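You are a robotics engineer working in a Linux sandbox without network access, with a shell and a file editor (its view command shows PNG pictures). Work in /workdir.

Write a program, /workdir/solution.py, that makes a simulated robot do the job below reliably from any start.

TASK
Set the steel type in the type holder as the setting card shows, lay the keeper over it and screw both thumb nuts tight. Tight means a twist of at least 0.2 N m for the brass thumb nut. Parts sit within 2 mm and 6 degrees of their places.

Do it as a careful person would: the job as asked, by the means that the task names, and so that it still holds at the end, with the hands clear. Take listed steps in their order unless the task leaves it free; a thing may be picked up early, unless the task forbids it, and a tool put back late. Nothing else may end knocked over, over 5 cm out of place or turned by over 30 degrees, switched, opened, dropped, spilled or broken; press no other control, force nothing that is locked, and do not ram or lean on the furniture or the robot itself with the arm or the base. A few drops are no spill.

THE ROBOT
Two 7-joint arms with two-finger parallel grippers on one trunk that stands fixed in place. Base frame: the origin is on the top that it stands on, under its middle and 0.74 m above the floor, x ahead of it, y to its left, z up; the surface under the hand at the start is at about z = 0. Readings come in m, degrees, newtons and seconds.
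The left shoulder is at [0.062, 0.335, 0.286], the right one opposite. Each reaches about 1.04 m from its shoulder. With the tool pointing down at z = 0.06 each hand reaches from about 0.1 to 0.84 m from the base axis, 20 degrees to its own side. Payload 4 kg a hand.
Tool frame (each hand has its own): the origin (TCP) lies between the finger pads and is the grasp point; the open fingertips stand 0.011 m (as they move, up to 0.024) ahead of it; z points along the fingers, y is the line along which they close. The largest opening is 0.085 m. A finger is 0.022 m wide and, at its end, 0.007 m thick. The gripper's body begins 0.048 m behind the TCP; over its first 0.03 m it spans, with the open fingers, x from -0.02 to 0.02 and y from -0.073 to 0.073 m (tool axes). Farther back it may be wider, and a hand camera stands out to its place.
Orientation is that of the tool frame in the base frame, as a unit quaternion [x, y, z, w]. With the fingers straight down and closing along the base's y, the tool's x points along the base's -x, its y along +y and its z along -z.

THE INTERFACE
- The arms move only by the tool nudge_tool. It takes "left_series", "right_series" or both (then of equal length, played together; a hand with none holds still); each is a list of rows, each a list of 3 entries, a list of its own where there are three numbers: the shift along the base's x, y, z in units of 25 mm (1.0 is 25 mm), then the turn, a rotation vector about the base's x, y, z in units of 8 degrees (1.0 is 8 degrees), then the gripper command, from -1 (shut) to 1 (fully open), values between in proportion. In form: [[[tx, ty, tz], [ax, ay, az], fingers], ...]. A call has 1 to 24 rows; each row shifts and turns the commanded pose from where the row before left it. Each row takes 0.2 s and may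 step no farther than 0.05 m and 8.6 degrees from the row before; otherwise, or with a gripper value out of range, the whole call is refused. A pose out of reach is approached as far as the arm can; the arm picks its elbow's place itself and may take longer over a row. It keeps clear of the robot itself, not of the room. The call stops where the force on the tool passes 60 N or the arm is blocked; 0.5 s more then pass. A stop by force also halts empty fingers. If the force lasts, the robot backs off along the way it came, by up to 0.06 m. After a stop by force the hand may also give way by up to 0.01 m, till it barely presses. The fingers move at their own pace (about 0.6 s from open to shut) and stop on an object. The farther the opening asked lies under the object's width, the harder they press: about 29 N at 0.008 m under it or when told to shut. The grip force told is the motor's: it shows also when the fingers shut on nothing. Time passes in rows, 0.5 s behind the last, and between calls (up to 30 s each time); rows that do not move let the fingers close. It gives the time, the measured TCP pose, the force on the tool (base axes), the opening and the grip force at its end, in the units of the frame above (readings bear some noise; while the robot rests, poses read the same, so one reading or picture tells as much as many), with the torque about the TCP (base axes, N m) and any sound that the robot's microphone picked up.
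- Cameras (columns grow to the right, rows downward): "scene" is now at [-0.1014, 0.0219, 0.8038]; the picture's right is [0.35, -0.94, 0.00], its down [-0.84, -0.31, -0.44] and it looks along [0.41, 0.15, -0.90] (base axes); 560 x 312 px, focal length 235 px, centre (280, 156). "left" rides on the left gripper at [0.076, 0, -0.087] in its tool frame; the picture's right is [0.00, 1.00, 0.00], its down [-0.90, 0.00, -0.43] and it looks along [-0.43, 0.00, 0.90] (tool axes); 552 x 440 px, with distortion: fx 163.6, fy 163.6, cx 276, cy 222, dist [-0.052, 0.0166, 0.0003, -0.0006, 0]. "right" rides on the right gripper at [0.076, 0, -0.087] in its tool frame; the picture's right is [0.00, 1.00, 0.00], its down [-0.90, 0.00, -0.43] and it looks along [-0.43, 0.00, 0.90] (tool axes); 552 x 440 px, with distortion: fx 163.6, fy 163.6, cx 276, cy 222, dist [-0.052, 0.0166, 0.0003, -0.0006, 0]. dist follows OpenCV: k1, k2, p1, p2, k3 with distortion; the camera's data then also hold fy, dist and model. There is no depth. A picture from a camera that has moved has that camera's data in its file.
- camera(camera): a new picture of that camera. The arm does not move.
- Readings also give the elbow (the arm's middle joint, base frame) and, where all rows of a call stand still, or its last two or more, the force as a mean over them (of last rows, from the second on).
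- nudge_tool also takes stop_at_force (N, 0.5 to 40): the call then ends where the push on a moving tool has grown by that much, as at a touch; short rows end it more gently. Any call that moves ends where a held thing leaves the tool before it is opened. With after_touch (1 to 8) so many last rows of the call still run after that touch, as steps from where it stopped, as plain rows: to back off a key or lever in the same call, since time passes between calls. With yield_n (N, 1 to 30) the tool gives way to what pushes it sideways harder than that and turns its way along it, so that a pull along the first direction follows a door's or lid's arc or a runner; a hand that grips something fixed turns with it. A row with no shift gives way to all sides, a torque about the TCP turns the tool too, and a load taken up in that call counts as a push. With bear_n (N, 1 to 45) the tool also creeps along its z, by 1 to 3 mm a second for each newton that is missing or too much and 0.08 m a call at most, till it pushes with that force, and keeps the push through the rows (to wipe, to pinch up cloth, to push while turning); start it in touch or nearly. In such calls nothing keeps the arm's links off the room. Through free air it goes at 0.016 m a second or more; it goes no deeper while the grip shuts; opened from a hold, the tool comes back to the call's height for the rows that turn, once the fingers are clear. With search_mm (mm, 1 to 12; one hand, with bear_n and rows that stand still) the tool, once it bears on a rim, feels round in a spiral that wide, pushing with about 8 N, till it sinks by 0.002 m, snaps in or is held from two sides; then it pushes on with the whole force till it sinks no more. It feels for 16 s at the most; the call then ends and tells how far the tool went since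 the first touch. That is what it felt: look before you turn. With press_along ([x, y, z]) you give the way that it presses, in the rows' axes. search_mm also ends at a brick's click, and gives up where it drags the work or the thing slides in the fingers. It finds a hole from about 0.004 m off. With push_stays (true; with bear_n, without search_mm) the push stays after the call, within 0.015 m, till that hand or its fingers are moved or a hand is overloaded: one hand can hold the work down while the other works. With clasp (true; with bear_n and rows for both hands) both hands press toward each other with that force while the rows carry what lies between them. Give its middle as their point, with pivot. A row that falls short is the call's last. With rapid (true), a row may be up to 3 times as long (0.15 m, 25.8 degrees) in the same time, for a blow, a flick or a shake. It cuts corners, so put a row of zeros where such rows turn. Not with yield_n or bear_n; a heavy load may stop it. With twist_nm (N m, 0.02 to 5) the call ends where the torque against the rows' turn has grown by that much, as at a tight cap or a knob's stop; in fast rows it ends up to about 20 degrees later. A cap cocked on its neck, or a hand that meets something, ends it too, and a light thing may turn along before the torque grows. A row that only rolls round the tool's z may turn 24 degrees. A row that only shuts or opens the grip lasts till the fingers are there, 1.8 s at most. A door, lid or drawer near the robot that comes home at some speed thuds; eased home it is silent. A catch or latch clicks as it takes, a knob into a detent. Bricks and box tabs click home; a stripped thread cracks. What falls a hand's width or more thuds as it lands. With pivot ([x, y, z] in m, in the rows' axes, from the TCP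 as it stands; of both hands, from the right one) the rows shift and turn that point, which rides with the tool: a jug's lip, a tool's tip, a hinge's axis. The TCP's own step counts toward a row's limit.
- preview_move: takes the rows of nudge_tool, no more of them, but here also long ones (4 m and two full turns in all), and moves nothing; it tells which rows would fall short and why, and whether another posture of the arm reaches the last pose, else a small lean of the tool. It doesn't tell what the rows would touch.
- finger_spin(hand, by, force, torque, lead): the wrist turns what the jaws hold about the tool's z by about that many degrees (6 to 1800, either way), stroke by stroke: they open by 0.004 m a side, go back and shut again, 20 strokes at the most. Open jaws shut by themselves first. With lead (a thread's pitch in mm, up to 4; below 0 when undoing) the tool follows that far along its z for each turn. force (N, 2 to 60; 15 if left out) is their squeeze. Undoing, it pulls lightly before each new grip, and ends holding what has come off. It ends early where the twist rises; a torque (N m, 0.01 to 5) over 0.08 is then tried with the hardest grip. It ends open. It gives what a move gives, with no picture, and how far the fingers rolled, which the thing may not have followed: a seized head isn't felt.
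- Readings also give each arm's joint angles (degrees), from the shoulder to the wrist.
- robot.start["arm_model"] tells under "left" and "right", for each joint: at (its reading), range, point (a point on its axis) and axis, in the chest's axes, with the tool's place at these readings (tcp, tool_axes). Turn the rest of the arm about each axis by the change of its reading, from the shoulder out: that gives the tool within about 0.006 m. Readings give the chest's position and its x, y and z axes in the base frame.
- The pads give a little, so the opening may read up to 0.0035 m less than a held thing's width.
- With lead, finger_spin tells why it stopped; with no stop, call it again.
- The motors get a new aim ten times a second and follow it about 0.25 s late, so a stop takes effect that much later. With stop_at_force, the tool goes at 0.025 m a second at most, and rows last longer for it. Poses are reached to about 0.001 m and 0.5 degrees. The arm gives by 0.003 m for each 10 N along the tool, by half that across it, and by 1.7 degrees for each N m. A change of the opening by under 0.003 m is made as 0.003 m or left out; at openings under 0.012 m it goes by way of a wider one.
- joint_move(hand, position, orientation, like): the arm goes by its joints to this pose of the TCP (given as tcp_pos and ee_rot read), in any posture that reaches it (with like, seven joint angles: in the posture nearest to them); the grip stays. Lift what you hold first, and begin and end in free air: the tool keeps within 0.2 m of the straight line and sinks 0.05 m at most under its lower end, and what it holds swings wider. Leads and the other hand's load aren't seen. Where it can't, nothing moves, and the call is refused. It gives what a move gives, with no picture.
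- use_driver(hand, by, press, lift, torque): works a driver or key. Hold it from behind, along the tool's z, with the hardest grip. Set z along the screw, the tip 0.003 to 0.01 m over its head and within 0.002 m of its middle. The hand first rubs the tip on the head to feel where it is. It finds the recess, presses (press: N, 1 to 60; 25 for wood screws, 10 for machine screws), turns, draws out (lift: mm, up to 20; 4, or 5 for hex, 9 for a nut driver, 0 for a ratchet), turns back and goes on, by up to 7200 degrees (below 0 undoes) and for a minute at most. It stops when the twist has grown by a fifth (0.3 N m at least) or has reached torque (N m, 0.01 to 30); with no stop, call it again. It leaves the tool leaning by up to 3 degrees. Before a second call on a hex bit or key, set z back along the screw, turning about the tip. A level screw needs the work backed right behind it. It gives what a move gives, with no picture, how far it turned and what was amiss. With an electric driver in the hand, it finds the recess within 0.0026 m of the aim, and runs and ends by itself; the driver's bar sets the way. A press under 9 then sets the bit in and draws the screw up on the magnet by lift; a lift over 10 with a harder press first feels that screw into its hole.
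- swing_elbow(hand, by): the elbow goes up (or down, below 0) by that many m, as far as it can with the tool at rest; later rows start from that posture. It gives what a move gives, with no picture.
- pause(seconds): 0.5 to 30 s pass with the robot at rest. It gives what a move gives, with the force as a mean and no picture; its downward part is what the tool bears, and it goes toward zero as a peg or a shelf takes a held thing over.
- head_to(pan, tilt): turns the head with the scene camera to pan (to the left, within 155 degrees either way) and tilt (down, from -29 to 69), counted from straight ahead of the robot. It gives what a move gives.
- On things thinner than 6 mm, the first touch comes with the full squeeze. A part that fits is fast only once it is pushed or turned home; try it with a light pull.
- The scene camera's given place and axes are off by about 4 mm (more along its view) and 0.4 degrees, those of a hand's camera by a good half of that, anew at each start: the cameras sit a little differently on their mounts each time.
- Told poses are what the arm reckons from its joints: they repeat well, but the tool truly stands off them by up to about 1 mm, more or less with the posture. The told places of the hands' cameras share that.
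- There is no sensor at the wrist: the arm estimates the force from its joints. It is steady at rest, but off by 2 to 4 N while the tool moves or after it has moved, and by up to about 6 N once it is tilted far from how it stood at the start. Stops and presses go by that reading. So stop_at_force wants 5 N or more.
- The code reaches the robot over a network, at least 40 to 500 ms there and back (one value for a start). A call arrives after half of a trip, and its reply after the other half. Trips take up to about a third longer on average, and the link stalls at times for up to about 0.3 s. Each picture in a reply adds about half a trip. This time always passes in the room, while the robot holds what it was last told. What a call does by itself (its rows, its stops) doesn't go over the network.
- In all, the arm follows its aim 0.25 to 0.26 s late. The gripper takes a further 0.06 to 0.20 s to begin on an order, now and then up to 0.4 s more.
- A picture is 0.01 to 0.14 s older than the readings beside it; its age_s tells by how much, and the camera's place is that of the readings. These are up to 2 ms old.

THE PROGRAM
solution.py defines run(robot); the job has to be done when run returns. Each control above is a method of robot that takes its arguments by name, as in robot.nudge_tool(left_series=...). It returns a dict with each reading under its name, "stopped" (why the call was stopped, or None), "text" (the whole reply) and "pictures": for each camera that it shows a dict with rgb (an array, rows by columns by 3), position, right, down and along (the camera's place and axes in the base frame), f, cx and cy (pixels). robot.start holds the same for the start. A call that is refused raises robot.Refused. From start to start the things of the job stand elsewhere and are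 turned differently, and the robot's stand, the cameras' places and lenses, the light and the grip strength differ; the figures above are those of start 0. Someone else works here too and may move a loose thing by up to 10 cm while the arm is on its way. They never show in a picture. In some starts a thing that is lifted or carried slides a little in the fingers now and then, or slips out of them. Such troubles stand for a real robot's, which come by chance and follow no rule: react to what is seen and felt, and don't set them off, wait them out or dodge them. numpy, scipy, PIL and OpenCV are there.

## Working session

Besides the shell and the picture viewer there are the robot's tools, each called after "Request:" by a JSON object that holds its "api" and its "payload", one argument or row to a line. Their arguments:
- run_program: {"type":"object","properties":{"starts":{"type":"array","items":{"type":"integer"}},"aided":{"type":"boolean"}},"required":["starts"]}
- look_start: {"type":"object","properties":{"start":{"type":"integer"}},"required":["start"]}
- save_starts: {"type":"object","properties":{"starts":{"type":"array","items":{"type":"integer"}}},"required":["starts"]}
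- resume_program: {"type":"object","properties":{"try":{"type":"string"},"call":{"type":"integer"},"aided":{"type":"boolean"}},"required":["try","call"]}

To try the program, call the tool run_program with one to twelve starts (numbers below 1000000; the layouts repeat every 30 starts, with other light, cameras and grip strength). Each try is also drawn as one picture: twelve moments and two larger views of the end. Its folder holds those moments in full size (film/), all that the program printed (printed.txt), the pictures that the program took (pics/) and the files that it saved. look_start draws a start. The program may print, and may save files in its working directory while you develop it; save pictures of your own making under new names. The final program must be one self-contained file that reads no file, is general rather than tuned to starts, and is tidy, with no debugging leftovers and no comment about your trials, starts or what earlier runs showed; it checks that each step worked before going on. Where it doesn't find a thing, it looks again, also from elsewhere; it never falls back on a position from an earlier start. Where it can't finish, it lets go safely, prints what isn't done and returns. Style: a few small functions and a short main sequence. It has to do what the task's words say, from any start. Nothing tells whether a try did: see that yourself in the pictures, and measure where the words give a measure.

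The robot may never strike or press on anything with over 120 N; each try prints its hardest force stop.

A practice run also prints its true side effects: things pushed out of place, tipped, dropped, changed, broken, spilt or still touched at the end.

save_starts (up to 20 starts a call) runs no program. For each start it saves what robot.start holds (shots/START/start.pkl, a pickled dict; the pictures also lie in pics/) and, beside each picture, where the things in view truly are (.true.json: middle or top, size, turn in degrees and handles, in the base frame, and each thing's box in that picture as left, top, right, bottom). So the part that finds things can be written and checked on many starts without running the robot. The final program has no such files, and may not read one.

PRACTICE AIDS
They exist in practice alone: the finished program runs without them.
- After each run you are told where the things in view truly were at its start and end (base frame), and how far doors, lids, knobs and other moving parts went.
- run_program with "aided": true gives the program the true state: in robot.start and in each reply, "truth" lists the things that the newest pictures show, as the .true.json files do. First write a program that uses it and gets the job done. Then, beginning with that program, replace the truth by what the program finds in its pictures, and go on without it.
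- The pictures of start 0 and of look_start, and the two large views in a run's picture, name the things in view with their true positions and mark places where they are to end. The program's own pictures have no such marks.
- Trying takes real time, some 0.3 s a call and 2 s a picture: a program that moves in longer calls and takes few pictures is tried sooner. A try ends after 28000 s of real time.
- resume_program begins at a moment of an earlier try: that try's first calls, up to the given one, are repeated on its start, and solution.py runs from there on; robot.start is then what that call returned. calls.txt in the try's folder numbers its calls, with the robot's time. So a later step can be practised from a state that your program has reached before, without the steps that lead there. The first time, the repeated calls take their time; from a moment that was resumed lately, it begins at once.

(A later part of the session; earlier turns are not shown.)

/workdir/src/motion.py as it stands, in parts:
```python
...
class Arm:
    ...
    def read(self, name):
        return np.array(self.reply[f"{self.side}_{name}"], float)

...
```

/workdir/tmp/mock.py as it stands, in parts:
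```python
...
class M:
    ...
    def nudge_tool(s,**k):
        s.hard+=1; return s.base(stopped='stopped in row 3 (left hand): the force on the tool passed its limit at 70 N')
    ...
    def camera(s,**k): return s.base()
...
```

```bash
cd /workdir && for s in 183 312 341; do echo "== $s"; grep -E "spin|wrung|tighten|TROUBLE|felt to|STOP|== call.*nut" runs/058_start$s/log.txt | awk '/== call.*nut/{p=1} p' | grep -v "finger_spin STOP" | cut -c1-200 | sed 's/, .stopped: the twist at the wrist rose to the torque asked for./ TWIST/' | head -48; done
```

```text
== 183
[553s 428] == call 475 nut ('right', 'pick', array([   0.32,   -0.35,    0.03, -126.  ,    0.  ]), 'place', array([  0.2 ,  -0.11,   0.08, -36.1 ,  -0.  ]), 'goal', [197.4, -114.5, 52.7], 'cost', 18, 
[577s 453]     # 500 nudge_tool STOP stopped in row 6 (right hand): the force on the tool changed by as much as was asked; the commanded pose now l
[578s 455]     # 501 nudge_tool STOP stopped in row 3 (right hand): the force on the tool changed by as much as was asked; the commanded pose now l
[578s 455]   felt to 48.3 F [ 2.  -1.3  1. ]
[643s 532]     # 502 spin [195.2, -114.7, 75.0] 0.042 ['fingers rolled: 1030.0']
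[715s 610]     # 503 spin [195.5, -114.4, 71.7] 0.042 ['fingers rolled: 900.0']
[758s 655]     # 504 spin [196.5, -115.4, 72.0] 0.042 ['fingers rolled: 360.0']
[794s 693]     # 505 spin [195.7, -114.4, 72.2] 0.042 ['fingers rolled: 360.0']
[820s 715]   wrung
[844s 742]     # 516 spin [195.7, -114.9, 72.1] 0.042 ['fingers rolled: 360.0']
[868s 765]   wrung
[883s 780]     # 527 spin [196.3, -115.2, 71.6] 0.0415 ['fingers rolled: 32.0' TWIST]
[901s 798]   wrung
[943s 843]     # 537 spin [195.3, -114.8, 72.3] 0.0415 ['fingers rolled: 360.0']
[967s 863]   wrung
[980s 879]     # 548 spin [195.5, -115.8, 71.2] 0.0415 ['fingers rolled: 38.0' TWIST]
[980s 879]   tighten True 71.2
[1004s 892] == call 561 nut ('left', 'pick', array([ 0.28, -0.02,  0.03, 90.  ,  0.  ]), 'place', array([   0.2 ,   -0.32,    0.08, -140.1 ,   -0.  ]), 'goal', [197.0, -324.5, 52.7], 'cost', 4, 'of', 
[1033s 916]     # 588 nudge_tool STOP stopped in row 5 (left hand): the force on the tool changed by as much as was asked; the commanded pose now li
[1034s 917]     # 589 nudge_tool STOP stopped in row 5 (left hand): the force on the tool changed by as much as was asked; the commanded pose now li
[1034s 917]   felt to 52.1 F [-0.1 -1.3  1.4]
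[1044s 931]     # 590 nudge_tool STOP stopped in row 2 (left hand): it sank and bears again, or is held from two sides; the commanded pose is now th
[1105s 992]     # 591 spin [194.7, -325.4, 72.3] 0.0413 ['fingers rolled: 870.0']
[1177s 1057]     # 592 spin [194.6, -326.3, 69.1] 0.0413 ['fingers rolled: 900.0']
[1210s 1099]     # 593 spin [194.8, -326.6, 68.7] 0.0415 ['fingers rolled: 360.0']
[1231s 1127]   wrung
[1267s 1174]     # 603 spin [194.4, -326.5, 71.6] 0.042 ['fingers rolled: 164.0' TWIST]
[1286s 1195]   wrung
[1323s 1243]     # 613 spin [193.5, -326.9, 71.9] 0.0415 ['fingers rolled: 171.0' TWIST]
[1342s 1266]   wrung
[1391s 1336]     # 623 spin [193.5, -326.1, 72.0] 0.042 ['fingers rolled: 241.0' TWIST]
[1410s 1359]   wrung
[1410s 1359]   tighten True 71.6
== 312
[778s 580] == call 588 nut ('right', 'pick', array([  0.3 ,   0.2 ,   0.03, 162.  ,   0.  ]), 'place', array([  0.25,   0.23,   0.08, -28.06,  -0.  ]), 'goal', [245.3, 234.2, 53.2], 'cost', 1, 'of', 1
[814s 612]     # 616 nudge_tool STOP stopped in row 7 (right hand): the force on the tool changed by as much as was asked; the commanded pose now l
[815s 614]     # 617 nudge_tool STOP stopped in row 3 (right hand): the force on the tool changed by as much as was asked; the commanded pose now l
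[815s 614]   felt to 49.2 F [-0.7  0.3 -0.2]
[879s 680]     # 618 spin [246.2, 235.7, 73.7] 0.0421 ['fingers rolled: 990.0']
[952s 754]     # 619 spin [245.9, 234.6, 71.6] 0.0421 ['fingers rolled: 900.0']
[1016s 826]     # 620 spin [245.7, 236.0, 69.9] 0.0429 ['fingers rolled: 720.0']
[1054s 866]     # 621 spin [245.6, 234.7, 69.3] 0.0417 ['fingers rolled: 360.0']
[1081s 890]   wrung
[1119s 932]     # 632 spin [245.4, 235.9, 66.6] 0.0417 ['fingers rolled: 360.0']
[1144s 956]   wrung
[1180s 999]     # 643 spin [246.3, 235.3, 69.1] 0.0421 ['fingers rolled: 360.0']
[1205s 1021]   wrung
[1205s 1021]   tighten False 69.6
[1268s 1097]     # 654 spin [245.1, 235.9, 71.6] 0.0421 ['fingers rolled: -650.0']
[1342s 1196]     # 655 spin [244.8, 235.1, 75.3] 0.0421 ['fingers rolled: -720.0']
[1414s 1289]     # 656 spin [244.4, 235.1, 79.7] 0.0421 ['fingers rolled: -720.0']
[1485s 1375]     # 657 spin [244.5, 236.1, 83.2] 0.0421 ['fingers rolled: -720.0']
[1553s 1449]     # 658 spin [246.5, 235.8, 88.6] 0.0 ['fingers rolled: -540.0']
[1553s 1449] TROUBLE a thumb nut does not come tight call 658
[1608s 1501] == call 693 nut ('right', 'pick', array([  0.24,   0.24,   0.08, -16.37,   0.  ]), 'place', array([  0.24,   0.24,   0.08, -16.37,  -0.  ]), 'goal', [244.3, 235.4, 48.5], 'cost', 20, 'of'
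[1682s 1574]     # 703 spin [244.8, 235.3, 74.4] 0.0417 ['fingers rolled: 990.0']
[1753s 1654]     # 704 spin [245.0, 234.8, 71.7] 0.0417 ['fingers rolled: 900.0']
[1810s 1714]     # 705 spin [244.2, 235.7, 71.2] 0.0417 ['fingers rolled: 446.0' TWIST]
[1833s 1736]   wrung
[1876s 1784]     # 716 spin [245.1, 235.8, 66.9] 0.0417 ['fingers rolled: 318.0' TWIST]
[1897s 1808]   wrung
[1932s 1851]     # 726 spin [243.8, 235.1, 69.4] 0.0413 ['fingers rolled: 360.0']
[1956s 1878]   wrung
[2002s 1931]     # 737 spin [244.8, 234.7, 67.2] 0.0417 ['fingers rolled: 318.0' TWIST]
[2023s 1953]   wrung
[2040s 1972]     # 747 spin [242.4, 236.4, 69.0] 0.0417 ['fingers rolled: 66.0' TWIST]
[2060s 1991]   wrung
[2104s 2040]     # 757 spin [244.1, 235.3, 66.6] 0.0417 ['fingers rolled: 360.0']
[2128s 2061]   wrung
[2128s 2061]   tighten True 69.8
[2162s 2083] == call 797 nut ('right', 'pick', array([   0.29,   -0.12,    0.03, -162.  ,    0.  ]), 'place', array([  0.24,   0.02,   0.08, -31.78,  -0.  ]), 'goal', [244.8, 24.5, 53.2], 'cost', 3, '
[2199s 2117]     # 826 nudge_tool STOP stopped in row 6 (right hand): the force on the tool changed by as much as was asked; the commanded pose now l
[2201s 2119]     # 827 nudge_tool STOP stopped in row 3 (right hand): the force on the tool changed by as much as was asked; the commanded pose now l
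[2201s 2119]   felt to 48.9 F [-0.4 -1.8  2.1]
[2265s 2197]     # 828 spin [244.9, 22.8, 73.7] 0.0421 ['fingers rolled: 1010.0']
[2337s 2303]     # 829 spin [244.7, 22.5, 71.3] 0.0421 ['fingers rolled: 900.0']
[2380s 2372]     # 830 spin [244.9, 22.4, 70.7] 0.0417 ['fingers rolled: 360.0']
[2404s 2407]     # 831 spin [244.8, 22.5, 70.4] 0.0417 ['fingers rolled: 49.0' TWIST]
[2426s 2438]   wrung
[2466s 2508]     # 841 spin [244.9, 22.6, 71.0] 0.0421 ['fingers rolled: 360.0']
[2490s 2545]   wrung
[2505s 2572]     # 852 spin [245.2, 21.1, 70.9] 0.0421 ['fingers rolled: 42.0' TWIST]
== 341
[648s 494] == call 499 nut ('right', 'pick', array([  0.33,   0.03,   0.03, -90.  ,   0.  ]), 'place', array([  0.25,   0.33,   0.08, -20.  ,  -0.  ]), 'goal', [245.5, 334.9, 52.6], 'cost', 0, 'of', 2
[658s 501]     # 508 nudge_tool STOP stopped in row 5 (right hand): the held thing left the tool; the commanded pose is now the measured one
[658s 501] TROUBLE a part slipped out of the fingers call 508
[779s 614] == call 584 nut None
[779s 614] == call 584 nut None
[779s 639] == call 584 nut None
[829s 667] == call 592 nut ('left', 'pick', array([ 0.28,  0.04,  0.03, 63.04,  0.38]), 'place', array([ 0.35, -0.06,  0.03, 45.  ,  0.38]), 'goal', [350.0, -60.0, 16.0], 'cost', 5, 'of', 8107, 'q', [
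[851s 682]     # 612 nudge_tool STOP stopped in row 7 (left hand): the force on the tool changed by as much as was asked; the commanded pose now li
[852s 683]     # 613 nudge_tool STOP stopped in row 3 (left hand): the force on the tool changed by as much as was asked; the commanded pose now li
[852s 683]   felt to 0.9 F [-0.8  0.3  0.4]
[902s 730] == call 649 nut None
[902s 730] == call 649 nut None
[941s 774] == call 653 nut ('left', 'pick', array([   0.34,   -0.07,    0.03, -133.56,   48.  ]), 'place', array([   0.32,   -0.09,    0.03, -135.  ,  -42.  ]), 'goal', [315.7, -94.3, 13.5], 'cost', 6
[961s 791]     # 668 nudge_tool STOP stopped in row 7 (left hand): the force on the tool changed by as much as was asked; the commanded pose now li
[962s 792]     # 669 nudge_tool STOP stopped in row 4 (left hand): the force on the tool changed by as much as was asked; the commanded pose now li
[962s 792]   felt to 0.0 F [-0.8 -2.6 -0.2]
[1033s 847] == call 707 nut ('left', 'pick', array([  0.3 ,  -0.11,   0.03,  45.73, -40.  ]), 'place', array([ 0.32, -0.17,  0.02, 45.  , 50.  ]), 'goal', [310.0, -180.0, 0.0], 'cost', 65, 'of', 6, 'q
[1056s 865]     # 725 nudge_tool STOP stopped in row 6 (left hand): the force on the tool changed by as much as was asked; the commanded pose now li
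[1057s 866]     # 726 nudge_tool STOP stopped in row 4 (left hand): the force on the tool changed by as much as was asked; the commanded pose now li
[1057s 866]   felt to 2.5 F [-1.6 -3.3  0.2]
[1136s 920] == call 768 nut ('right', 'pick', array([   0.31,   -0.18,    0.03, -162.79,    0.  ]), 'place', array([  0.25,   0.33,   0.08, -17.99,  -0.  ]), 'goal', [245.5, 334.7, 52.6], 'cost', 7, '
[1171s 950]     # 796 nudge_tool STOP stopped in row 5 (right hand): the force on the tool changed by as much as was asked; the commanded pose now l
[1173s 952]     # 797 nudge_tool STOP stopped in row 5 (right hand): the force on the tool changed by as much as was asked; the commanded pose now l
[1173s 952]   felt to 54.5 F [ 0.3 -2.2  1.1]
[1177s 958]     # 798 nudge_tool STOP stopped in row 2 (right hand): it sank and bears again, or is held from two sides; the commanded pose is now t
[1241s 1015]     # 799 spin [245.5, 335.6, 74.8] 0.0416 ['fingers rolled: 970.0']
[1312s 1083]     # 800 spin [245.7, 336.2, 70.9] 0.0416 ['fingers rolled: 900.0']
[1352s 1129]     # 801 spin [245.7, 335.7, 71.2] 0.0416 ['fingers rolled: 282.0' TWIST]
[1375s 1155]   wrung
[1387s 1170]     # 811 spin [240.9, 337.0, 69.3] 0.0416 ['fingers rolled: 2.0' TWIST]
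[1387s 1170]   tighten True 69.3
[1393s 1176] == call 816 nut None
[1423s 1206] == call 823 nut ('left', 'pick', array([   0.29,    0.39,    0.03, -108.  ,   -8.  ]), 'place', array([ 0.15,  0.1 ,  0.03, 72.  , -8.  ]), 'goal', [150.0, 100.0, 0.0], 'cost', 14, 'of', 
[1446s 1225]     # 841 nudge_tool STOP stopped in row 6 (left hand): the force on the tool changed by as much as was asked; the commanded pose now li
[1448s 1227]     # 842 nudge_tool STOP stopped in row 2 (left hand): the force on the tool changed by as much as was asked; the commanded pose now li
[1448s 1227]   felt to -0.2 F [-0.7  0.2  0.4]
[1473s 1245] == call 851 nut ('right', 'pick', array([  0.15,   0.1 ,   0.03, -36.  ,   0.  ]), 'place', array([  0.25,   0.13,   0.08, -25.73,  -0.  ]), 'goal', [246.1, 126.3, 52.6], 'cost', 0, 'of',
[1502s 1274]     # 876 nudge_tool STOP stopped in row 6 (right hand): the force on the tool changed by as much as was asked; the commanded pose now l
[1504s 1276]     # 877 nudge_tool STOP stopped in row 3 (right hand): the force on the tool changed by as much as was asked; the commanded pose now l
[1504s 1276]   felt to 51.5 F [ 0.6 -0.1  2.6]
[1588s 1385]     # 880 spin [249.3, 124.0, 70.2] 0.0413 ['fingers rolled: 1010.0']
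[1620s 1421]     # 881 spin [248.9, 123.3, 69.5] 0.0413 ['fingers rolled: 360.0']
[1652s 1456]     # 882 spin [249.2, 123.6, 68.8] 0.0413 ['fingers rolled: 360.0']
[1678s 1484]   wrung
[1711s 1532]     # 893 spin [248.9, 123.3, 67.2] 0.0416 ['fingers rolled: 360.0']
[1736s 1558]   wrung
[1747s 1573]     # 904 spin [248.8, 123.1, 70.6] 0.0416 ['fingers rolled: 2.0' TWIST]
[1766s 1595]   wrung
```

```bash
cd /workdir && python3 - <<'EOF'
import glob,collections
R=collections.defaultdict(list)
for d in sorted(glob.glob('runs/04[2-6]_*')+glob.glob('runs/05[38]_*')):
    n=int(d.split('start')[1]); c=open(d+'/calls.txt').read().count('finger_spin')
    if c: R[n%30].append((n,c))
for k in sorted(R): print(k,R[k])
EOF
cat > solution.py <<'EOF'
import numpy as np
def run(robot):
    def go(turns, grip, **k):
        return robot.nudge_tool(right_series=[[[0,0,0],[0,0,t/8],grip] for t in turns], **k)
    def yaw(r):
        x,y,z,w=r['right_ee_rot']; return np.degrees(2*np.arctan2(y,x))
    OPEN=0.0
    for grip in (OPEN,-1):
        for T in (.05,.1,.15,.2,.25,.3,.35,.4,.5):
            out=[]
            for k in range(4):
                r=go([0],grip); y0=yaw(r); f=r['right_finger_force']
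                r=go([-2]*10,grip,twist_nm=T); d=(yaw(r)-y0+180)%360-180
                out.append(f"{d:.1f}{'!' if r['stopped'] else ''}({r['right_ft_torque'][2]})")
                go([0],OPEN); go([-d/4]*4,OPEN)
            print(grip,T,f,*out)
EOF
```

```text
0 [(210, 8)]
1 [(211, 8)]
2 [(212, 9)]
3 [(183, 13), (213, 9), (183, 14), (333, 10)]
4 [(214, 8)]
5 [(215, 8)]
6 [(216, 8)]
7 [(217, 8)]
8 [(218, 8)]
9 [(219, 8), (339, 8)]
10 [(130, 8), (220, 8)]
11 [(161, 8), (221, 8), (341, 10)]
12 [(132, 8), (312, 38), (312, 25)]
13 [(313, 8), (313, 9)]
14 [(134, 8)]
15 [(315, 8), (345, 8)]
16 [(136, 8)]
17 [(137, 8)]
18 [(138, 10)]
19 [(139, 8)]
20 [(140, 8), (350, 8)]
21 [(321, 8), (351, 8)]
22 [(322, 8)]
23 [(323, 8)]
24 [(324, 8)]
25 [(325, 8), (355, 8)]
26 [(146, 8), (176, 8), (356, 8)]
27 [(327, 8)]
28 [(328, 20), (328, 10)]
29 [(329, 8)]
```

Request:
{"api": "resume_program", "payload": {
  "try": "053_start312",
  "call": 613,
  "aided": true
}}

```text
start 312: the program ran to its end; ended at 1498 s after 288 calls; force stops 0; side effects: none; picture: runs/059_start312/film.png
truly, at the start (base frame, m): figure seven type middle [0.176, 0.42, 0.025], turned -55.0 degrees; dash type middle [0.212, 0.367, 0.025], turned -55.0 degrees; letter k type middle [0.231, 0.341, 0.025], turned -55.0 degrees; figure two type middle [0.234, 0.441, 0.025], turned -55.0 degrees; letter p type middle [0.271, 0.388, 0.025], turned -55.0 degrees; figure three type middle [0.158, -0.122, 0.025], turned -73.0 degrees; figure five type middle [0.167, -0.153, 0.025], turned -73.0 degrees; letter l type middle [0.176, -0.183, 0.025], turned -73.0 degrees; figure seven type middle [0.21, -0.089, 0.025], turned -73.0 degrees; figure four type middle [0.229, -0.151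, 0.025], turned -73.0 degrees; type keeper middle [0.395, 0.151, 0.02], turned -103.0 degrees; brass thumb nut middle [0.305, 0.199, 0.008], turned -79.0 degrees; brass thumb nut middle [0.289, -0.115, 0.008], turned -89.0 degrees; setting card middle [0.592, 0.328, 0.133], turned -89.0 degrees; figure one type middle [0.253, 0.415, 0.025], turned -55.0 degrees; type block middle [0.228, 0.398, 0.008], turned -55.0 degrees
truly, at the end (base frame, m): figure seven type middle [0.245, 0.106, 0.027], turned -90.0 degrees; dash type middle [0.245, 0.122, 0.027], turned -90.0 degrees; letter k type middle [0.245, 0.202, 0.027], turned -90.0 degrees; figure two type middle [0.245, 0.138, 0.027], turned -91.0 degrees; letter p type middle [0.245, 0.058, 0.027], turned -90.0 degrees; figure three type middle [0.245, 0.17, 0.027], turned -90.0 degrees; figure five type middle [0.245, 0.154, 0.027], turned -90.0 degrees; letter l type middle [0.245, 0.074, 0.027], turned -90.0 degrees; figure seven type middle [0.245, 0.186, 0.027], turned -90.0 degrees; figure four type middle [0.245, 0.09, 0.027], turned -90.0 degrees; type keeper middle [0.245, 0.13, 0.039], turned -90.0 degrees; brass thumb nut middle [0.245, 0.236, 0.049], turned 76.0 degrees; brass thumb nut middle [0.289, -0.115, 0.008], turned -89.0 degrees; type holder middle [0.245, 0.13, 0.027], turned -90.0 degrees; letter e type middle [0.194, 0.394, 0.025], turned -55.0 degrees; type block middle [0.228, 0.397, 0.008], turned -55.0 degrees
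0.0 0.05 0.1 -11.5!(-0.11) -10.2!(-0.1) -10.5!(-0.16) -19.9(-0.32)
0.0 0.1 0.2 -12.6!(-0.26) -17.9!(-0.22) -19.7(-0.25) -20.0(-0.18)
0.0 0.15 0.1 -15.7!(-0.18) -19.9(-0.16) -19.8(-0.15) -19.8(-0.22)
0.0 0.2 0.0 -19.9(-0.32) -19.7(-0.34) -20.1(-0.15) -20.1(-0.14)
0.0 0.25 0.0 -20.1(-0.25) -19.7(-0.27) -19.9(-0.17) -19.8(-0.24)
0.0 0.3 0.1 -19.9(-0.25) -19.7(-0.2) -19.9(-0.38) -19.9(-0.12)
0.0 0.35 0.1 -19.8(-0.19) -20.1(-0.12) -19.9(-0.33) -19.9(-0.31)
0.0 0.4 0.0 -20.0(-0.31) -19.6(-0.26) -19.6(-0.35) -20.1(-0.29)
0.0 0.5 0.1 -19.8(-0.32) -19.8(-0.32) -19.9(-0.28) -19.8(-0.19)
-1 0.05 22.6 -0.4!(-0.17) -0.5!(-0.09) -0.4!(-0.08) 0.1!(-0.17)
-1 0.1 23.3 -0.4!(-0.15) -0.4!(-0.16) -0.4!(-0.21) -0.4!(-0.16)
-1 0.15 22.9 -0.2!(-0.21) -0.5!(-0.3) -0.8!(-0.2) -1.3!(-0.23)
-1 0.2 22.9 -0.9!(-0.28) -1.4!(-0.09) -3.2!(-0.21) -1.1!(-0.35)
-1 0.25 22.2 -2.7!(-0.27) -19.9(-0.22) -19.8(-0.31) -6.1!(-0.33)
-1 0.3 22.7 -19.8(-0.2) -2.7!(-0.2) -5.8!(-0.12) -19.9(-0.23)
-1 0.35 22.4 -19.9(-0.12) -19.9(-0.22) -20.1(-0.18) -3.3!(-0.14)
-1 0.4 22.8 -19.7(-0.22) -20.3(-0.31) -19.9(-0.37) -20.3(-0.29)
-1 0.5 23.3 -19.6(-0.26) -19.9(-0.25) -20.0(-0.39) -20.0(-0.1)
```

```bash
cd /workdir && cat > solution.py <<'EOF'
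import numpy as np
def run(robot):
    def go(turns, grip, **k):
        return robot.nudge_tool(right_series=[[[0,0,0],[0,0,t/8],grip] for t in turns], **k)
    def nut():
        things = robot.camera(camera="right")["truth"]
        n=[t for t in things if "thumb nut" in t["name"] and t["centre"][2] > .03]
        return n[0]["yaw"] if n else None
    def tq(n=3):
        return round(float(np.mean([go([0]*4,-1)['right_ft_torque'][2] for _ in range(n)])),2)
    go([-8]*5,0.0); go([0],-1); print('start',nut(),tq())
    out=[]
    for k in range(10):
        go([2]*4,-1); out.append((nut(),tq(2)))
    print('undo 8 each',out); out=[]
    for k in range(30):
        go([-2]*2,-1); out.append((nut(),tq(2)))
    print('tighten 4 each',out)
    print(robot.camera(camera="right")["truth"][:3])
EOF
```

```text
(no output)
```

Request:
{"api": "resume_program", "payload": {
  "try": "053_start312",
  "call": 613,
  "aided": true
}}

```text
start 312: the program ran to its end; ended at 1227 s after 167 calls; force stops 0; side effects: ty nut1 is still touched; picture: runs/060_start312/film.png
truly, at the start (base frame, m): figure seven type middle [0.176, 0.42, 0.025], turned -55.0 degrees; dash type middle [0.212, 0.367, 0.025], turned -55.0 degrees; letter k type middle [0.231, 0.341, 0.025], turned -55.0 degrees; figure two type middle [0.234, 0.441, 0.025], turned -55.0 degrees; letter p type middle [0.271, 0.388, 0.025], turned -55.0 degrees; figure three type middle [0.158, -0.122, 0.025], turned -73.0 degrees; figure five type middle [0.167, -0.153, 0.025], turned -73.0 degrees; letter l type middle [0.176, -0.183, 0.025], turned -73.0 degrees; figure seven type middle [0.21, -0.089, 0.025], turned -73.0 degrees; figure four type middle [0.229, -0.151, 0.025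], turned -73.0 degrees; type keeper middle [0.395, 0.151, 0.02], turned -103.0 degrees; brass thumb nut middle [0.305, 0.199, 0.008], turned -79.0 degrees; brass thumb nut middle [0.289, -0.115, 0.008], turned -89.0 degrees; setting card middle [0.592, 0.328, 0.133], turned -89.0 degrees; figure one type middle [0.253, 0.415, 0.025], turned -55.0 degrees; type block middle [0.228, 0.398, 0.008], turned -55.0 degrees
truly, at the end (base frame, m): letter k type middle [0.246, 0.202, 0.027], turned -90.0 degrees; figure two type middle [0.246, 0.138, 0.027], turned -91.0 degrees; figure three type middle [0.246, 0.17, 0.027], turned -90.0 degrees; figure five type middle [0.245, 0.154, 0.027], turned -90.0 degrees; figure seven type middle [0.246, 0.186, 0.027], turned -90.0 degrees; type keeper middle [0.246, 0.13, 0.039], turned -90.0 degrees; brass thumb nut middle [0.246, 0.236, 0.049], turned 84.0 degrees; brass thumb nut middle [0.289, -0.115, 0.008], turned -89.0 degrees; type holder middle [0.245, 0.13, 0.027], turned -90.0 degrees; letter e type middle [0.194, 0.394, 0.025], turned -55.0 degrees; type block middle [0.228, 0.397, 0.008], turned -55.0 degrees; keeper rest middle [0.395, 0.151, 0.009], turned -103.0 degrees; figure one type middle [0.253, 0.415, 0.025], turned -55.0 degrees; letter r type middle [0.148, -0.092, 0.025], turned -73.0 degrees; setting card middle [0.592, 0.328, 0.133], turned -89.0 degrees; letter f type middle [0.219, -0.12, 0.025], turned -73.0 degrees
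start 83.0 -0.22
undo 8 each [(84.0, -0.18), (84.0, -0.23), (84.0, -0.27), (85.0, -0.24), (85.0, -0.19), (85.0, -0.3), (85.0, -0.23), (86.0, -0.32), (86.0, -0.31), (86.0, -0.19)]
tighten 4 each [(86.0, -0.15), (86.0, -0.15), (86.0, -0.17), (86.0, -0.06), (86.0, -0.15), (86.0, -0.12), (85.0, -0.04), (85.0, -0.2), (85.0, -0.27), (85.0, -0.21), (85.0, -0.2), (85.0, -0.15), (85.0, -0.21), (85.0, -0.18), (85.0, -0.19), (85.0, -0.17), (84.0, -0.24), (84.0, -0.29), (84.0, -0.32), (84.0, -0.35), (84.0, -0.26), (84.0, -0.14), (84.0, -0.19), (84.0, -0.23), (84.0, -0.22), (84.0, -0.31), (84.0, -0.31), (84.0, -0.14), (84.0, -0.23), (83.0, -0.34)]
[{'name': 'letter k type', 'centre': [0.246, 0.202, 0.027], 'size': [0.012, 0.017, 0.038], 'yaw': -90.0, 'tilt': 0, 'foot_top_z': [0.008, 0.046]}, {'name': 'figure two type', 'centre': [0.246, 0.138, 0.027], 'size': [0.012, 0.017, 0.038], 'yaw': -91.0, 'tilt': 0, 'foot_top_z': [0.008, 0.046]}, {'name': 'figure three type', 'centre': [0.246, 0.17, 0.027], 'size': [0.012, 0.017, 0.038], 'yaw': -90.0, 'tilt': 0, 'foot_top_z': [0.008, 0.046]}]
```

```bash
cd /workdir && cat > solution.py <<'EOF'
import numpy as np
def run(robot):
    def go(dzs, grip, **k):
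        return robot.nudge_tool(right_series=[[[0,0,dz/25],[0,0,0],grip] for dz in dzs], **k)
    for step in (1.5, 3, 6):
        go([3,3],0.0); r=go([0],-1); r=go([0,0,0],-1); z0=r['right_tcp_pos'][2]; f0=r['right_ft_force'][2]; out=[]; c=0
        while c<14:
            r=go([-step],-1); c+=step; sunk=(z0-r['right_tcp_pos'][2])*1000
            out.append((c, round(sunk,1), round(r['right_ft_force'][2]-f0,1), r['right_width']))
            if sunk>8 or r['stopped']: break
        print(step, z0, r['right_finger_force'], out)
        go([c/2],-1); go([0],0.0); go([c/2-6],0.0)
    go([10,10,10],0.0)
EOF
```

```text
(no output)
```

Request:
{"api": "resume_program", "payload": {
  "try": "053_start312",
  "call": 613
}}

```text
start 312: the program ran to its end; ended at 1073 s after 37 calls; force stops 0; side effects: none; picture: runs/061_start312/film.png
truly, at the start (base frame, m): figure seven type middle [0.176, 0.42, 0.025], turned -55.0 degrees; dash type middle [0.212, 0.367, 0.025], turned -55.0 degrees; letter k type middle [0.231, 0.341, 0.025], turned -55.0 degrees; figure two type middle [0.234, 0.441, 0.025], turned -55.0 degrees; letter p type middle [0.271, 0.388, 0.025], turned -55.0 degrees; figure three type middle [0.158, -0.122, 0.025], turned -73.0 degrees; figure five type middle [0.167, -0.153, 0.025], turned -73.0 degrees; letter l type middle [0.176, -0.183, 0.025], turned -73.0 degrees; figure seven type middle [0.21, -0.089, 0.025], turned -73.0 degrees; figure four type middle [0.229, -0.151, 0.025], turned -73.0 degrees; type keeper middle [0.395, 0.151, 0.02], turned -103.0 degrees; brass thumb nut middle [0.305, 0.199, 0.008], turned -79.0 degrees; brass thumb nut middle [0.289, -0.115, 0.008], turned -89.0 degrees;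 setting card middle [0.592, 0.328, 0.133], turned -89.0 degrees; figure one type middle [0.253, 0.415, 0.025], turned -55.0 degrees; type block middle [0.228, 0.398, 0.008], turned -55.0 degrees
truly, at the end (base frame, m): figure seven type middle [0.245, 0.106, 0.027], turned -90.0 degrees; dash type middle [0.245, 0.122, 0.027], turned -90.0 degrees; letter k type middle [0.245, 0.202, 0.027], turned -90.0 degrees; figure two type middle [0.245, 0.138, 0.027], turned -91.0 degrees; letter p type middle [0.245, 0.058, 0.027], turned -90.0 degrees; figure three type middle [0.245, 0.17, 0.027], turned -90.0 degrees; figure five type middle [0.245, 0.154, 0.027], turned -90.0 degrees; letter l type middle [0.245, 0.074, 0.027], turned -90.0 degrees; figure seven type middle [0.245, 0.186, 0.027], turned -90.0 degrees; figure four type middle [0.245, 0.09, 0.027], turned -90.0 degrees; type keeper middle [0.245, 0.131, 0.039], turned -90.0 degrees; brass thumb nut middle [0.245, 0.236, 0.049], turned 83.0 degrees; brass thumb nut middle [0.289, -0.115, 0.008], turned -89.0 degrees; type holder middle [0.245, 0.13, 0.027], turned -90.0 degrees; letter e type middle [0.194, 0.394, 0.025], turned -55.0 degrees; type block middle [0.228, 0.397, 0.008], turned -55.0 degrees
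1.5 0.0758 22.5 [(1.5, 0.0, 0.7, 0.0277), (3.0, 0.0, 3.8, 0.0277), (4.5, 0.1, 6.2, 0.0277), (6.0, 0.2, 7.0, 0.0277), (7.5, 0.4, 10.1, 0.0277), (9.0, 1.4, 10.4, 0.0277), (10.5, 3.3, 11.2, 0.0277), (12.0, 4.3, 11.2, 0.0277), (13.5, 6.1, 11.2, 0.0277), (15.0, 6.6, 12.0, 0.0277)]
3 0.0758 23.0 [(3, 0.0, 2.4, 0.0277), (6, 0.1, 7.8, 0.0277), (9, 0.9, 10.9, 0.0277), (12, 4.8, 11.6, 0.0277), (15, 6.8, 13.5, 0.0277)]
6 0.0763 22.7 [(6, 0.1, 9.0, 0.0277), (12, 5.2, 10.3, 0.0277), (18, 11.0, 10.9, 0.0277)]
```

```bash
cd /workdir && cat > solution.py <<'EOF'
import numpy as np
def run(robot):
    def nut():
        things = robot.camera(camera="right")["truth"]
        n=[t for t in things if "thumb nut" in t["name"] and t["centre"][2] > .03]
        return n[0]["yaw"] if n else None
    def spin(by,T,force=40):
        r=robot.finger_spin(hand='right', by=by, force=force, torque=T)
        s=r['stopped'] or ''
        return f"{r['fingers rolled']:.0f}{'!' if 'rose' in s else s and '['+s[-22:]+']'}>{nut():.0f}"
    print(nut())
    for T in (.15,.18,.21,.24,.28,.33):
        print('tight',T,*[spin(45,T) for _ in range(4)])
    print('undo',*[spin(-45,1.0) for _ in range(8)])
    print('undo',spin(-360,1.0))
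    for T in (.085,.1,.12,.15):
        print('free',T,*[spin(30,T) for _ in range(2)])
    for T in (.05,.085,.12,.15,.18,.21,.25,.3):
        print('again',T,*[spin(200,T) for _ in range(2)])
EOF
```

```text
(no output)
```

Request:
{"api": "resume_program", "payload": {
  "try": "053_start312",
  "call": 613,
  "aided": true
}}

```text
start 312: the program ran to its end; ended at 1819 s after 115 calls; force stops 0; side effects: none; picture: runs/062_start312/film.png
truly, at the start (base frame, m): figure seven type middle [0.176, 0.42, 0.025], turned -55.0 degrees; dash type middle [0.212, 0.367, 0.025], turned -55.0 degrees; letter k type middle [0.231, 0.341, 0.025], turned -55.0 degrees; figure two type middle [0.234, 0.441, 0.025], turned -55.0 degrees; letter p type middle [0.271, 0.388, 0.025], turned -55.0 degrees; figure three type middle [0.158, -0.122, 0.025], turned -73.0 degrees; figure five type middle [0.167, -0.153, 0.025], turned -73.0 degrees; letter l type middle [0.176, -0.183, 0.025], turned -73.0 degrees; figure seven type middle [0.21, -0.089, 0.025], turned -73.0 degrees; figure four type middle [0.229, -0.151, 0.025], turned -73.0 degrees; type keeper middle [0.395, 0.151, 0.02], turned -103.0 degrees; brass thumb nut middle [0.305, 0.199, 0.008], turned -79.0 degrees; brass thumb nut middle [0.289, -0.115, 0.008], turned -89.0 degrees; setting card middle [0.592, 0.328, 0.133], turned -89.0 degrees; figure one type middle [0.253, 0.415, 0.025], turned -55.0 degrees; type block middle [0.228, 0.398, 0.008], turned -55.0 degrees
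truly, at the end (base frame, m): figure seven type middle [0.246, 0.106, 0.027], turned -91.0 degrees; dash type middle [0.246, 0.122, 0.027], turned -91.0 degrees; figure two type middle [0.247, 0.138, 0.027], turned -91.0 degrees; letter p type middle [0.246, 0.058, 0.027], turned -91.0 degrees; figure three type middle [0.247, 0.17, 0.027], turned -90.0 degrees; figure five type middle [0.246, 0.154, 0.027], turned -91.0 degrees; letter l type middle [0.246, 0.074, 0.027], turned -91.0 degrees; figure seven type middle [0.247, 0.186, 0.027], turned -91.0 degrees; figure four type middle [0.246, 0.09, 0.027], turned -91.0 degrees; type keeper middle [0.246, 0.131, 0.039], turned -91.0 degrees; brass thumb nut middle [0.248, 0.236, 0.049], turned 74.0 degrees; brass thumb nut middle [0.289, -0.115, 0.008], turned -89.0 degrees; type holder middle [0.246, 0.13, 0.027], turned -91.0 degrees; letter e type middle [0.194, 0.394, 0.025], turned -55.0 degrees; type block middle [0.228, 0.397, 0.008], turned -55.0 degrees; keeper rest middle [0.395, 0.151, 0.009], turned -103.0 degrees
83.0
tight 0.15 1!>83 1!>83 2!>83 0!>83
tight 0.18 45>82 33!>82 20!>82 1!>82
tight 0.21 45>81 20!>81 45>81 30!>80
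tight 0.24 45>80 10!>80 45>80 10!>80
tight 0.28 45>80 16!>80 45>79 15!>79
tight 0.33 45>79 45>79 45>79 45>79
undo -45>79 -45>80 -45>80 -45>81 -45>81 -45>82 -45>83 -45>83
undo -360>155
free 0.085 30>125 30>96
free 0.1 1!>93 2!>92
free 0.12 2!>91 2!>89
free 0.15 0!>88 1!>87
again 0.05 0!>87 0!>87
again 0.085 0!>87 0!>87
again 0.12 0!>87 0!>87
again 0.15 1!>87 1!>86
again 0.18 21!>86 53!>85
again 0.21 200>83 2!>82
again 0.25 124!>81 70!>78
again 0.3 200>76 200>74
```

```bash
cd /workdir && cat > solution.py <<'EOF'
import numpy as np
def run(robot):
    def go(turns, grip, **k):
        return robot.nudge_tool(right_series=[[[0,0,0],[0,0,t/8],grip] for t in turns], **k)
    def nut():
        things = robot.camera(camera="right")["truth"]
        n=[t for t in things if "thumb nut" in t["name"] and t["centre"][2] > .03]
        return f"{n[0]['yaw']:.0f}", n[0]['centre'][:2]
    go([-8]*6,0.0); print(nut())
    for step in (1,0.25,0.5,2,4,8,24,1):
        t0=go([0],0.0)['clock']; out=[]
        for k in range(6):
            go([0],-1); n=int(min(24,24/step)); go([-step]*n,-1); go([0],0.0); r=go([step*n/4]*4,0.0)
            if k%2: out.append(nut()[0])
        print(step,'deg/row; slip',6*n*step,'load time',6*n*.2,'total',round(r['clock']-t0),out,nut()[1])
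    go([0],0.0); robot.nudge_tool(right_series=[[[0,0,1],[0,0,0],0]]*2)
EOF
```

```text
(no output)
```

Request:
{"api": "resume_program", "payload": {
  "try": "053_start312",
  "call": 613,
  "aided": true
}}

```text
start 312: the program ran to its end; ended at 1437 s after 236 calls; force stops 0; side effects: none; picture: runs/063_start312/film.png
truly, at the start (base frame, m): figure seven type middle [0.176, 0.42, 0.025], turned -55.0 degrees; dash type middle [0.212, 0.367, 0.025], turned -55.0 degrees; letter k type middle [0.231, 0.341, 0.025], turned -55.0 degrees; figure two type middle [0.234, 0.441, 0.025], turned -55.0 degrees; letter p type middle [0.271, 0.388, 0.025], turned -55.0 degrees; figure three type middle [0.158, -0.122, 0.025], turned -73.0 degrees; figure five type middle [0.167, -0.153, 0.025], turned -73.0 degrees; letter l type middle [0.176, -0.183, 0.025], turned -73.0 degrees; figure seven type middle [0.21, -0.089, 0.025], turned -73.0 degrees; figure four type middle [0.229, -0.151, 0.025], turned -73.0 degrees; type keeper middle [0.395, 0.151, 0.02], turned -103.0 degrees; brass thumb nut middle [0.305, 0.199, 0.008], turned -79.0 degrees; brass thumb nut middle [0.289, -0.115, 0.008], turned -89.0 degrees; setting card middle [0.592, 0.328, 0.133], turned -89.0 degrees; figure one type middle [0.253, 0.415, 0.025], turned -55.0 degrees; type block middle [0.228, 0.398, 0.008], turned -55.0 degrees
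truly, at the end (base frame, m): figure seven type middle [0.245, 0.106, 0.027], turned -90.0 degrees; dash type middle [0.245, 0.122, 0.027], turned -90.0 degrees; letter k type middle [0.246, 0.202, 0.027], turned -90.0 degrees; figure two type middle [0.245, 0.138, 0.027], turned -91.0 degrees; letter p type middle [0.245, 0.058, 0.027], turned -90.0 degrees; figure three type middle [0.246, 0.17, 0.027], turned -90.0 degrees; figure five type middle [0.245, 0.154, 0.027], turned -90.0 degrees; letter l type middle [0.245, 0.074, 0.027], turned -90.0 degrees; figure seven type middle [0.246, 0.186, 0.027], turned -90.0 degrees; figure four type middle [0.245, 0.09, 0.027], turned -90.0 degrees; type keeper middle [0.246, 0.131, 0.039], turned -90.0 degrees; brass thumb nut middle [0.246, 0.236, 0.049], turned 74.0 degrees; type holder middle [0.245, 0.13, 0.027], turned -90.0 degrees; letter e type middle [0.194, 0.394, 0.025], turned -55.0 degrees; type block middle [0.228, 0.397, 0.008], turned -55.0 degrees; figure one type middle [0.253, 0.415, 0.025], turned -55.0 degrees
('83', [0.245, 0.236])
1 deg/row; slip 144 load time 28.8 total 59 ['82', '81', '81'] [0.246, 0.236]
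0.25 deg/row; slip 36.0 load time 28.8 total 58 ['80', '79', '79'] [0.246, 0.236]
0.5 deg/row; slip 72.0 load time 28.8 total 59 ['78', '77', '77'] [0.246, 0.236]
2 deg/row; slip 144 load time 14.4 total 45 ['76', '76', '76'] [0.246, 0.236]
4 deg/row; slip 144 load time 7.2 total 38 ['76', '76', '76'] [0.246, 0.236]
8 deg/row; slip 144 load time 3.6 total 35 ['76', '75', '75'] [0.246, 0.236]
24 deg/row; slip 144 load time 1.2000000000000002 total 32 ['75', '75', '75'] [0.246, 0.236]
1 deg/row; slip 144 load time 28.8 total 59 ['75', '75', '74'] [0.246, 0.236]
```

```bash
cd /workdir && ls && wc -l src/*.py && cat build.sh && cat src/job.py
```

```text
both.sh
build.sh
build_truth.sh
dev.py
ed.py
kin.py
layouts.pkl
lib0.py
off.py
pics
py
runs
shots
shots.py
solution.py
src
src_v1
src_v2
src_v3
src_v4
src_v5
src_v6
src_v7
start0
t1.py
t2.py
t3.py
t4.py
t5.py
tmp
tools.py
   204 src/bench.py
   166 src/camera.py
    64 src/collect.py
   110 src/devlog.py
    46 src/drops.py
    88 src/glyphs.py
   336 src/handling.py
   199 src/job.py
    11 src/look1.py
   426 src/motion.py
     4 src/nuttest.py
    23 src/probe.py
   221 src/rescue.py
     7 src/routelog.py
     9 src/test1.py
   125 src/things.py
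   110 src/truth1.py
   193 src/truth2.py
  2342 total
#!/bin/bash
cd /workdir/src; cat motion.py camera.py things.py glyphs.py bench.py handling.py $(ls rescue.py 2>/dev/null) job.py "$@" > ../solution.py; cd ..; python3 -c "exec(compile(open('solution.py').read(),'solution.py','exec'))" && wc -l solution.py


# ---------------------------------------------------------------- the job

TWIST = 0.25                         # N m
THREAD_PITCH = 1.25                  # mm
NUT_SEATED = KEEPER_SEATED + KEEPER.size[2]


def pocket(bench, index):
    return moved(bench.holder.where, POCKETS[index])


def is_set(bench, index):
    miss = inv(pocket(bench, index)) @ bench.line[index].where
    return norm(miss[:3, 3]) < 0.005 and min(miss[0, 0], miss[2, 2]) > 0.95


def check_type(bench, view, index):
    piece = bench.line[index]
    if find_glyph(view, piece.glyph, pocket(bench, index), 0.003)[0] < SAME_GLYPH:
        bench.take_up(piece)
        raise Trouble("a piece of type does not stand in its pocket")


def set_line(bench):
    """Set the type that the card shows, first all that the working arm can take, and check the line."""
    def needs_other_arm(index):
        piece = bench.line[index]
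        ways = options(bench, piece, [pocket(bench, index)], grips(piece, SEAT_LEANS[TYPE]))
        return not ways or ways[0].arm is not bench.busy

    missing = [index for index in range(len(POCKETS)) if not is_set(bench, index)]
    for index in sorted(missing, key=lambda index: (bench.line[index] is not bench.in_work, needs_other_arm(index))):
        arm = fetch(bench, bench.line[index], [pocket(bench, index)], bench.holder)
        let_go(arm)
        check_type(bench, arm.look(), index)
    view = locate(bench, bench.holder)
    for index in range(len(POCKETS)):
        check_type(bench, view, index)


def seats_on_holder(bench, place, step):
    return [moved(bench.holder.where, [*place, 0, 0, turn]) for turn in range(0, 360, step)]


def keeper_is_seated(bench):
    """Whether the keeper lies level on the studs' bosses, by what is known of it."""
    miss = inv(bench.holder.where) @ moved(bench.keeper.where, -KEEPER_SEATED * UP)
    return np.all(abs(miss[:3, 3]) < 0.003) and min(abs(miss[0, 0]), miss[2, 2]) > np.cos(np.radians(1.5))


def lay_keeper(bench):
    keeper, holder = bench.keeper, bench.holder
    if bench.in_work is not keeper:
        bench.take_up(keeper)
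        locate(bench, keeper)
    if not keeper_is_seated(bench):
        let_go(fetch(bench, keeper, seats_on_holder(bench, KEEPER_SEATED * UP, 180), holder))
    laid = keeper.where
    for view in bench.views(np.r_[holder.corners(0.01), keeper.corners()]):
        holder.where = align([view], HOLDER.edge, HOLDER.outline, holder.where, FLAT_SPREAD)[0]
        keeper.where, fit = align([view], KEEPER.edge, KEEPER.outline, laid, [0.003, 0.003, 0.004, 0, 2, 1])
        if fit > KEEPER.fit and keeper_is_seated(bench):
            return
    raise Trouble("the keeper does not lie flat over the type")


def spin_nut(arm, by):
    """Turn the nut stroke by stroke along its thread; returns how far, and whether the twist ended that."""
    arm.reply = arm.robot.finger_spin(hand=arm.side, by=by, force=15 if by > 0 else 40,
                                      torque=TWIST if by > 0 else 0.5, lead=np.sign(by) * THREAD_PITCH)
    arm.aim, arm.opening = arm.tool, arm.width if arm.width > NUT.size[0] + 0.005 else 0.0
    return float(arm.reply["fingers rolled"]), bool(arm.reply["stopped"])


def wring(arm, grip, roll):
    """Give the nut two strokes with the hardest grip, which slips only well above the twist asked for.

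    The strokes begin and end at the pose grip, in which the wrist's last joint stands at roll.
    """
    rolled = arm.roll - roll
    rolled += wrap(arm.pose[3] - grip[3] - rolled)
    arm.go([grip + [0, 0, 0, turn, 0] for turn in np.linspace(rolled, 0, 4)])
    for _ in range(2):
        arm.set_opening(0.0)
        arm.play(arm.rows(grip + [0, 0, 0, -60, 0], 1.0, 4.0), twist_nm=1.0)
        arm.aim = arm.tool
        arm.set_opening(NUT.size[0] + 0.015)
        arm.go(grip)


def tighten(arm):
    """Spin the nut in the fingers down its stud; returns whether it came tight on the keeper.

    It is tight if, once it has been wrung, the twist stops the next stroke. The fingers may slip on a tight nut
    before that, so it also counts if the twist has been felt and they have rolled well past the end of the thread.
    """
    to_go, roll, felt = arm.load_height - NUT_SEATED, arm.roll, False
    seated, arm.part = raised(arm.pose, arm.tool[2, 3] - arm.pose[2] - to_go), None
    for _ in range(12):
        turned_by, stopped = spin_nut(arm, 1080 if to_go > 0.001 else 360)
        to_go -= turned_by / 360 * THREAD_PITCH / 1000
        if stopped and (to_go > 0.004 or arm.width < NUT.size[0] / 2):
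            return False
        if felt and stopped and turned_by < 45:
            return True
        felt = felt or stopped
        if felt or to_go < -0.002:
            wring(arm, seated, roll)
        if to_go < -0.005:
            return felt
    return False


def take_off(arm, nut):
    """Undo the nut till it is free in the fingers."""
    for _ in range(9):
        spin_nut(arm, -1800)
        if not arm.opening:
            arm.part = nut
            return
    raise DeadEnd("a thumb nut can be neither tightened nor undone")


def start_nut(bench, nut, stud):
    """Set a nut on its stud, or take hold of it where it already sits there; returns the arm."""
    miss = place_points(inv(bench.holder.where), nut.place) - stud
    if not (nut.upright and norm(miss[:2]) < 0.004 and -0.015 < miss[2] < -0.0015):
        return fetch(bench, nut, seats_on_holder(bench, stud, 20), bench.keeper)
    way = approach(bench, options(bench, nut, [nut.where], grips(nut, [0])))
    if not way:
        raise Trouble("the thumb nut on its stud cannot be reached")
    grasp(nut, way)
    return way.arm


def screw_nuts(bench):
    def cost(pairs):
        ways = [options(bench, nut, seats_on_holder(bench, stud, 20), grips(nut, [0])) for nut, stud in pairs]
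        return sum(found[0].cost if found else 1000 for found in ways)

    if bench.to_screw is None:
        bench.to_screw = min(list(zip(bench.nuts, STUDS)), list(zip(bench.nuts[::-1], STUDS)), key=cost)
    while bench.to_screw:
        nut, stud = bench.to_screw[0]
        if bench.in_work is not nut:
            bench.take_up(nut)
            locate(bench, nut)
        arm = start_nut(bench, nut, stud)
        nut.where = moved(bench.holder.where, [*stud[:2], NUT_SEATED])
        if not tighten(arm):
            take_off(arm, nut)
            raise Trouble("a thumb nut does not come tight")
        bench.in_work, bench.to_screw = None, bench.to_screw[1:]
        arm.rise_to(TRAVEL_HEIGHT)


def persist(bench, step):
    """Do a step; after a mishap clear the hand, look for the part in work and take the step up again."""
    bench.in_work = None
    for attempt in range(20):
        try:
            if attempt:
                clear_hand(bench)
            if bench.in_work:
                look_for(bench, bench.in_work)
            return step(bench)
        except Trouble as trouble:
            reason = str(trouble)
    raise DeadEnd(reason)


def withdraw(bench):
    """Put down what is still held, if need be right under the hand, and take the hand away."""
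    arm = bench.busy
    try:
        with suppress(Trouble, DeadEnd):
            clear_hand(bench)
        if arm and arm.part:
            arm.feel_down(0.0, 5.0)
            let_go(arm)
        if arm:
            arm.park()
    except (Trouble, DeadEnd, bench.robot.Refused) as trouble:
        print(f"The hand could not be withdrawn: {trouble}.")


def run(robot):
    bench = Bench(robot)
    steps = [(survey, "finding the parts"), (choose_type, "reading the card"), (set_line, "setting the type"),
             (lay_keeper, "laying the keeper"), (screw_nuts, "screwing the thumb nuts tight")]
    try:
        while steps:
            persist(bench, steps[0][0])
            steps.pop(0)
    except (DeadEnd, robot.Refused) as trouble:
        print(f"Stopped: {trouble}. Not done: {', '.join(name for _, name in steps)}.")
    withdraw(bench)
```

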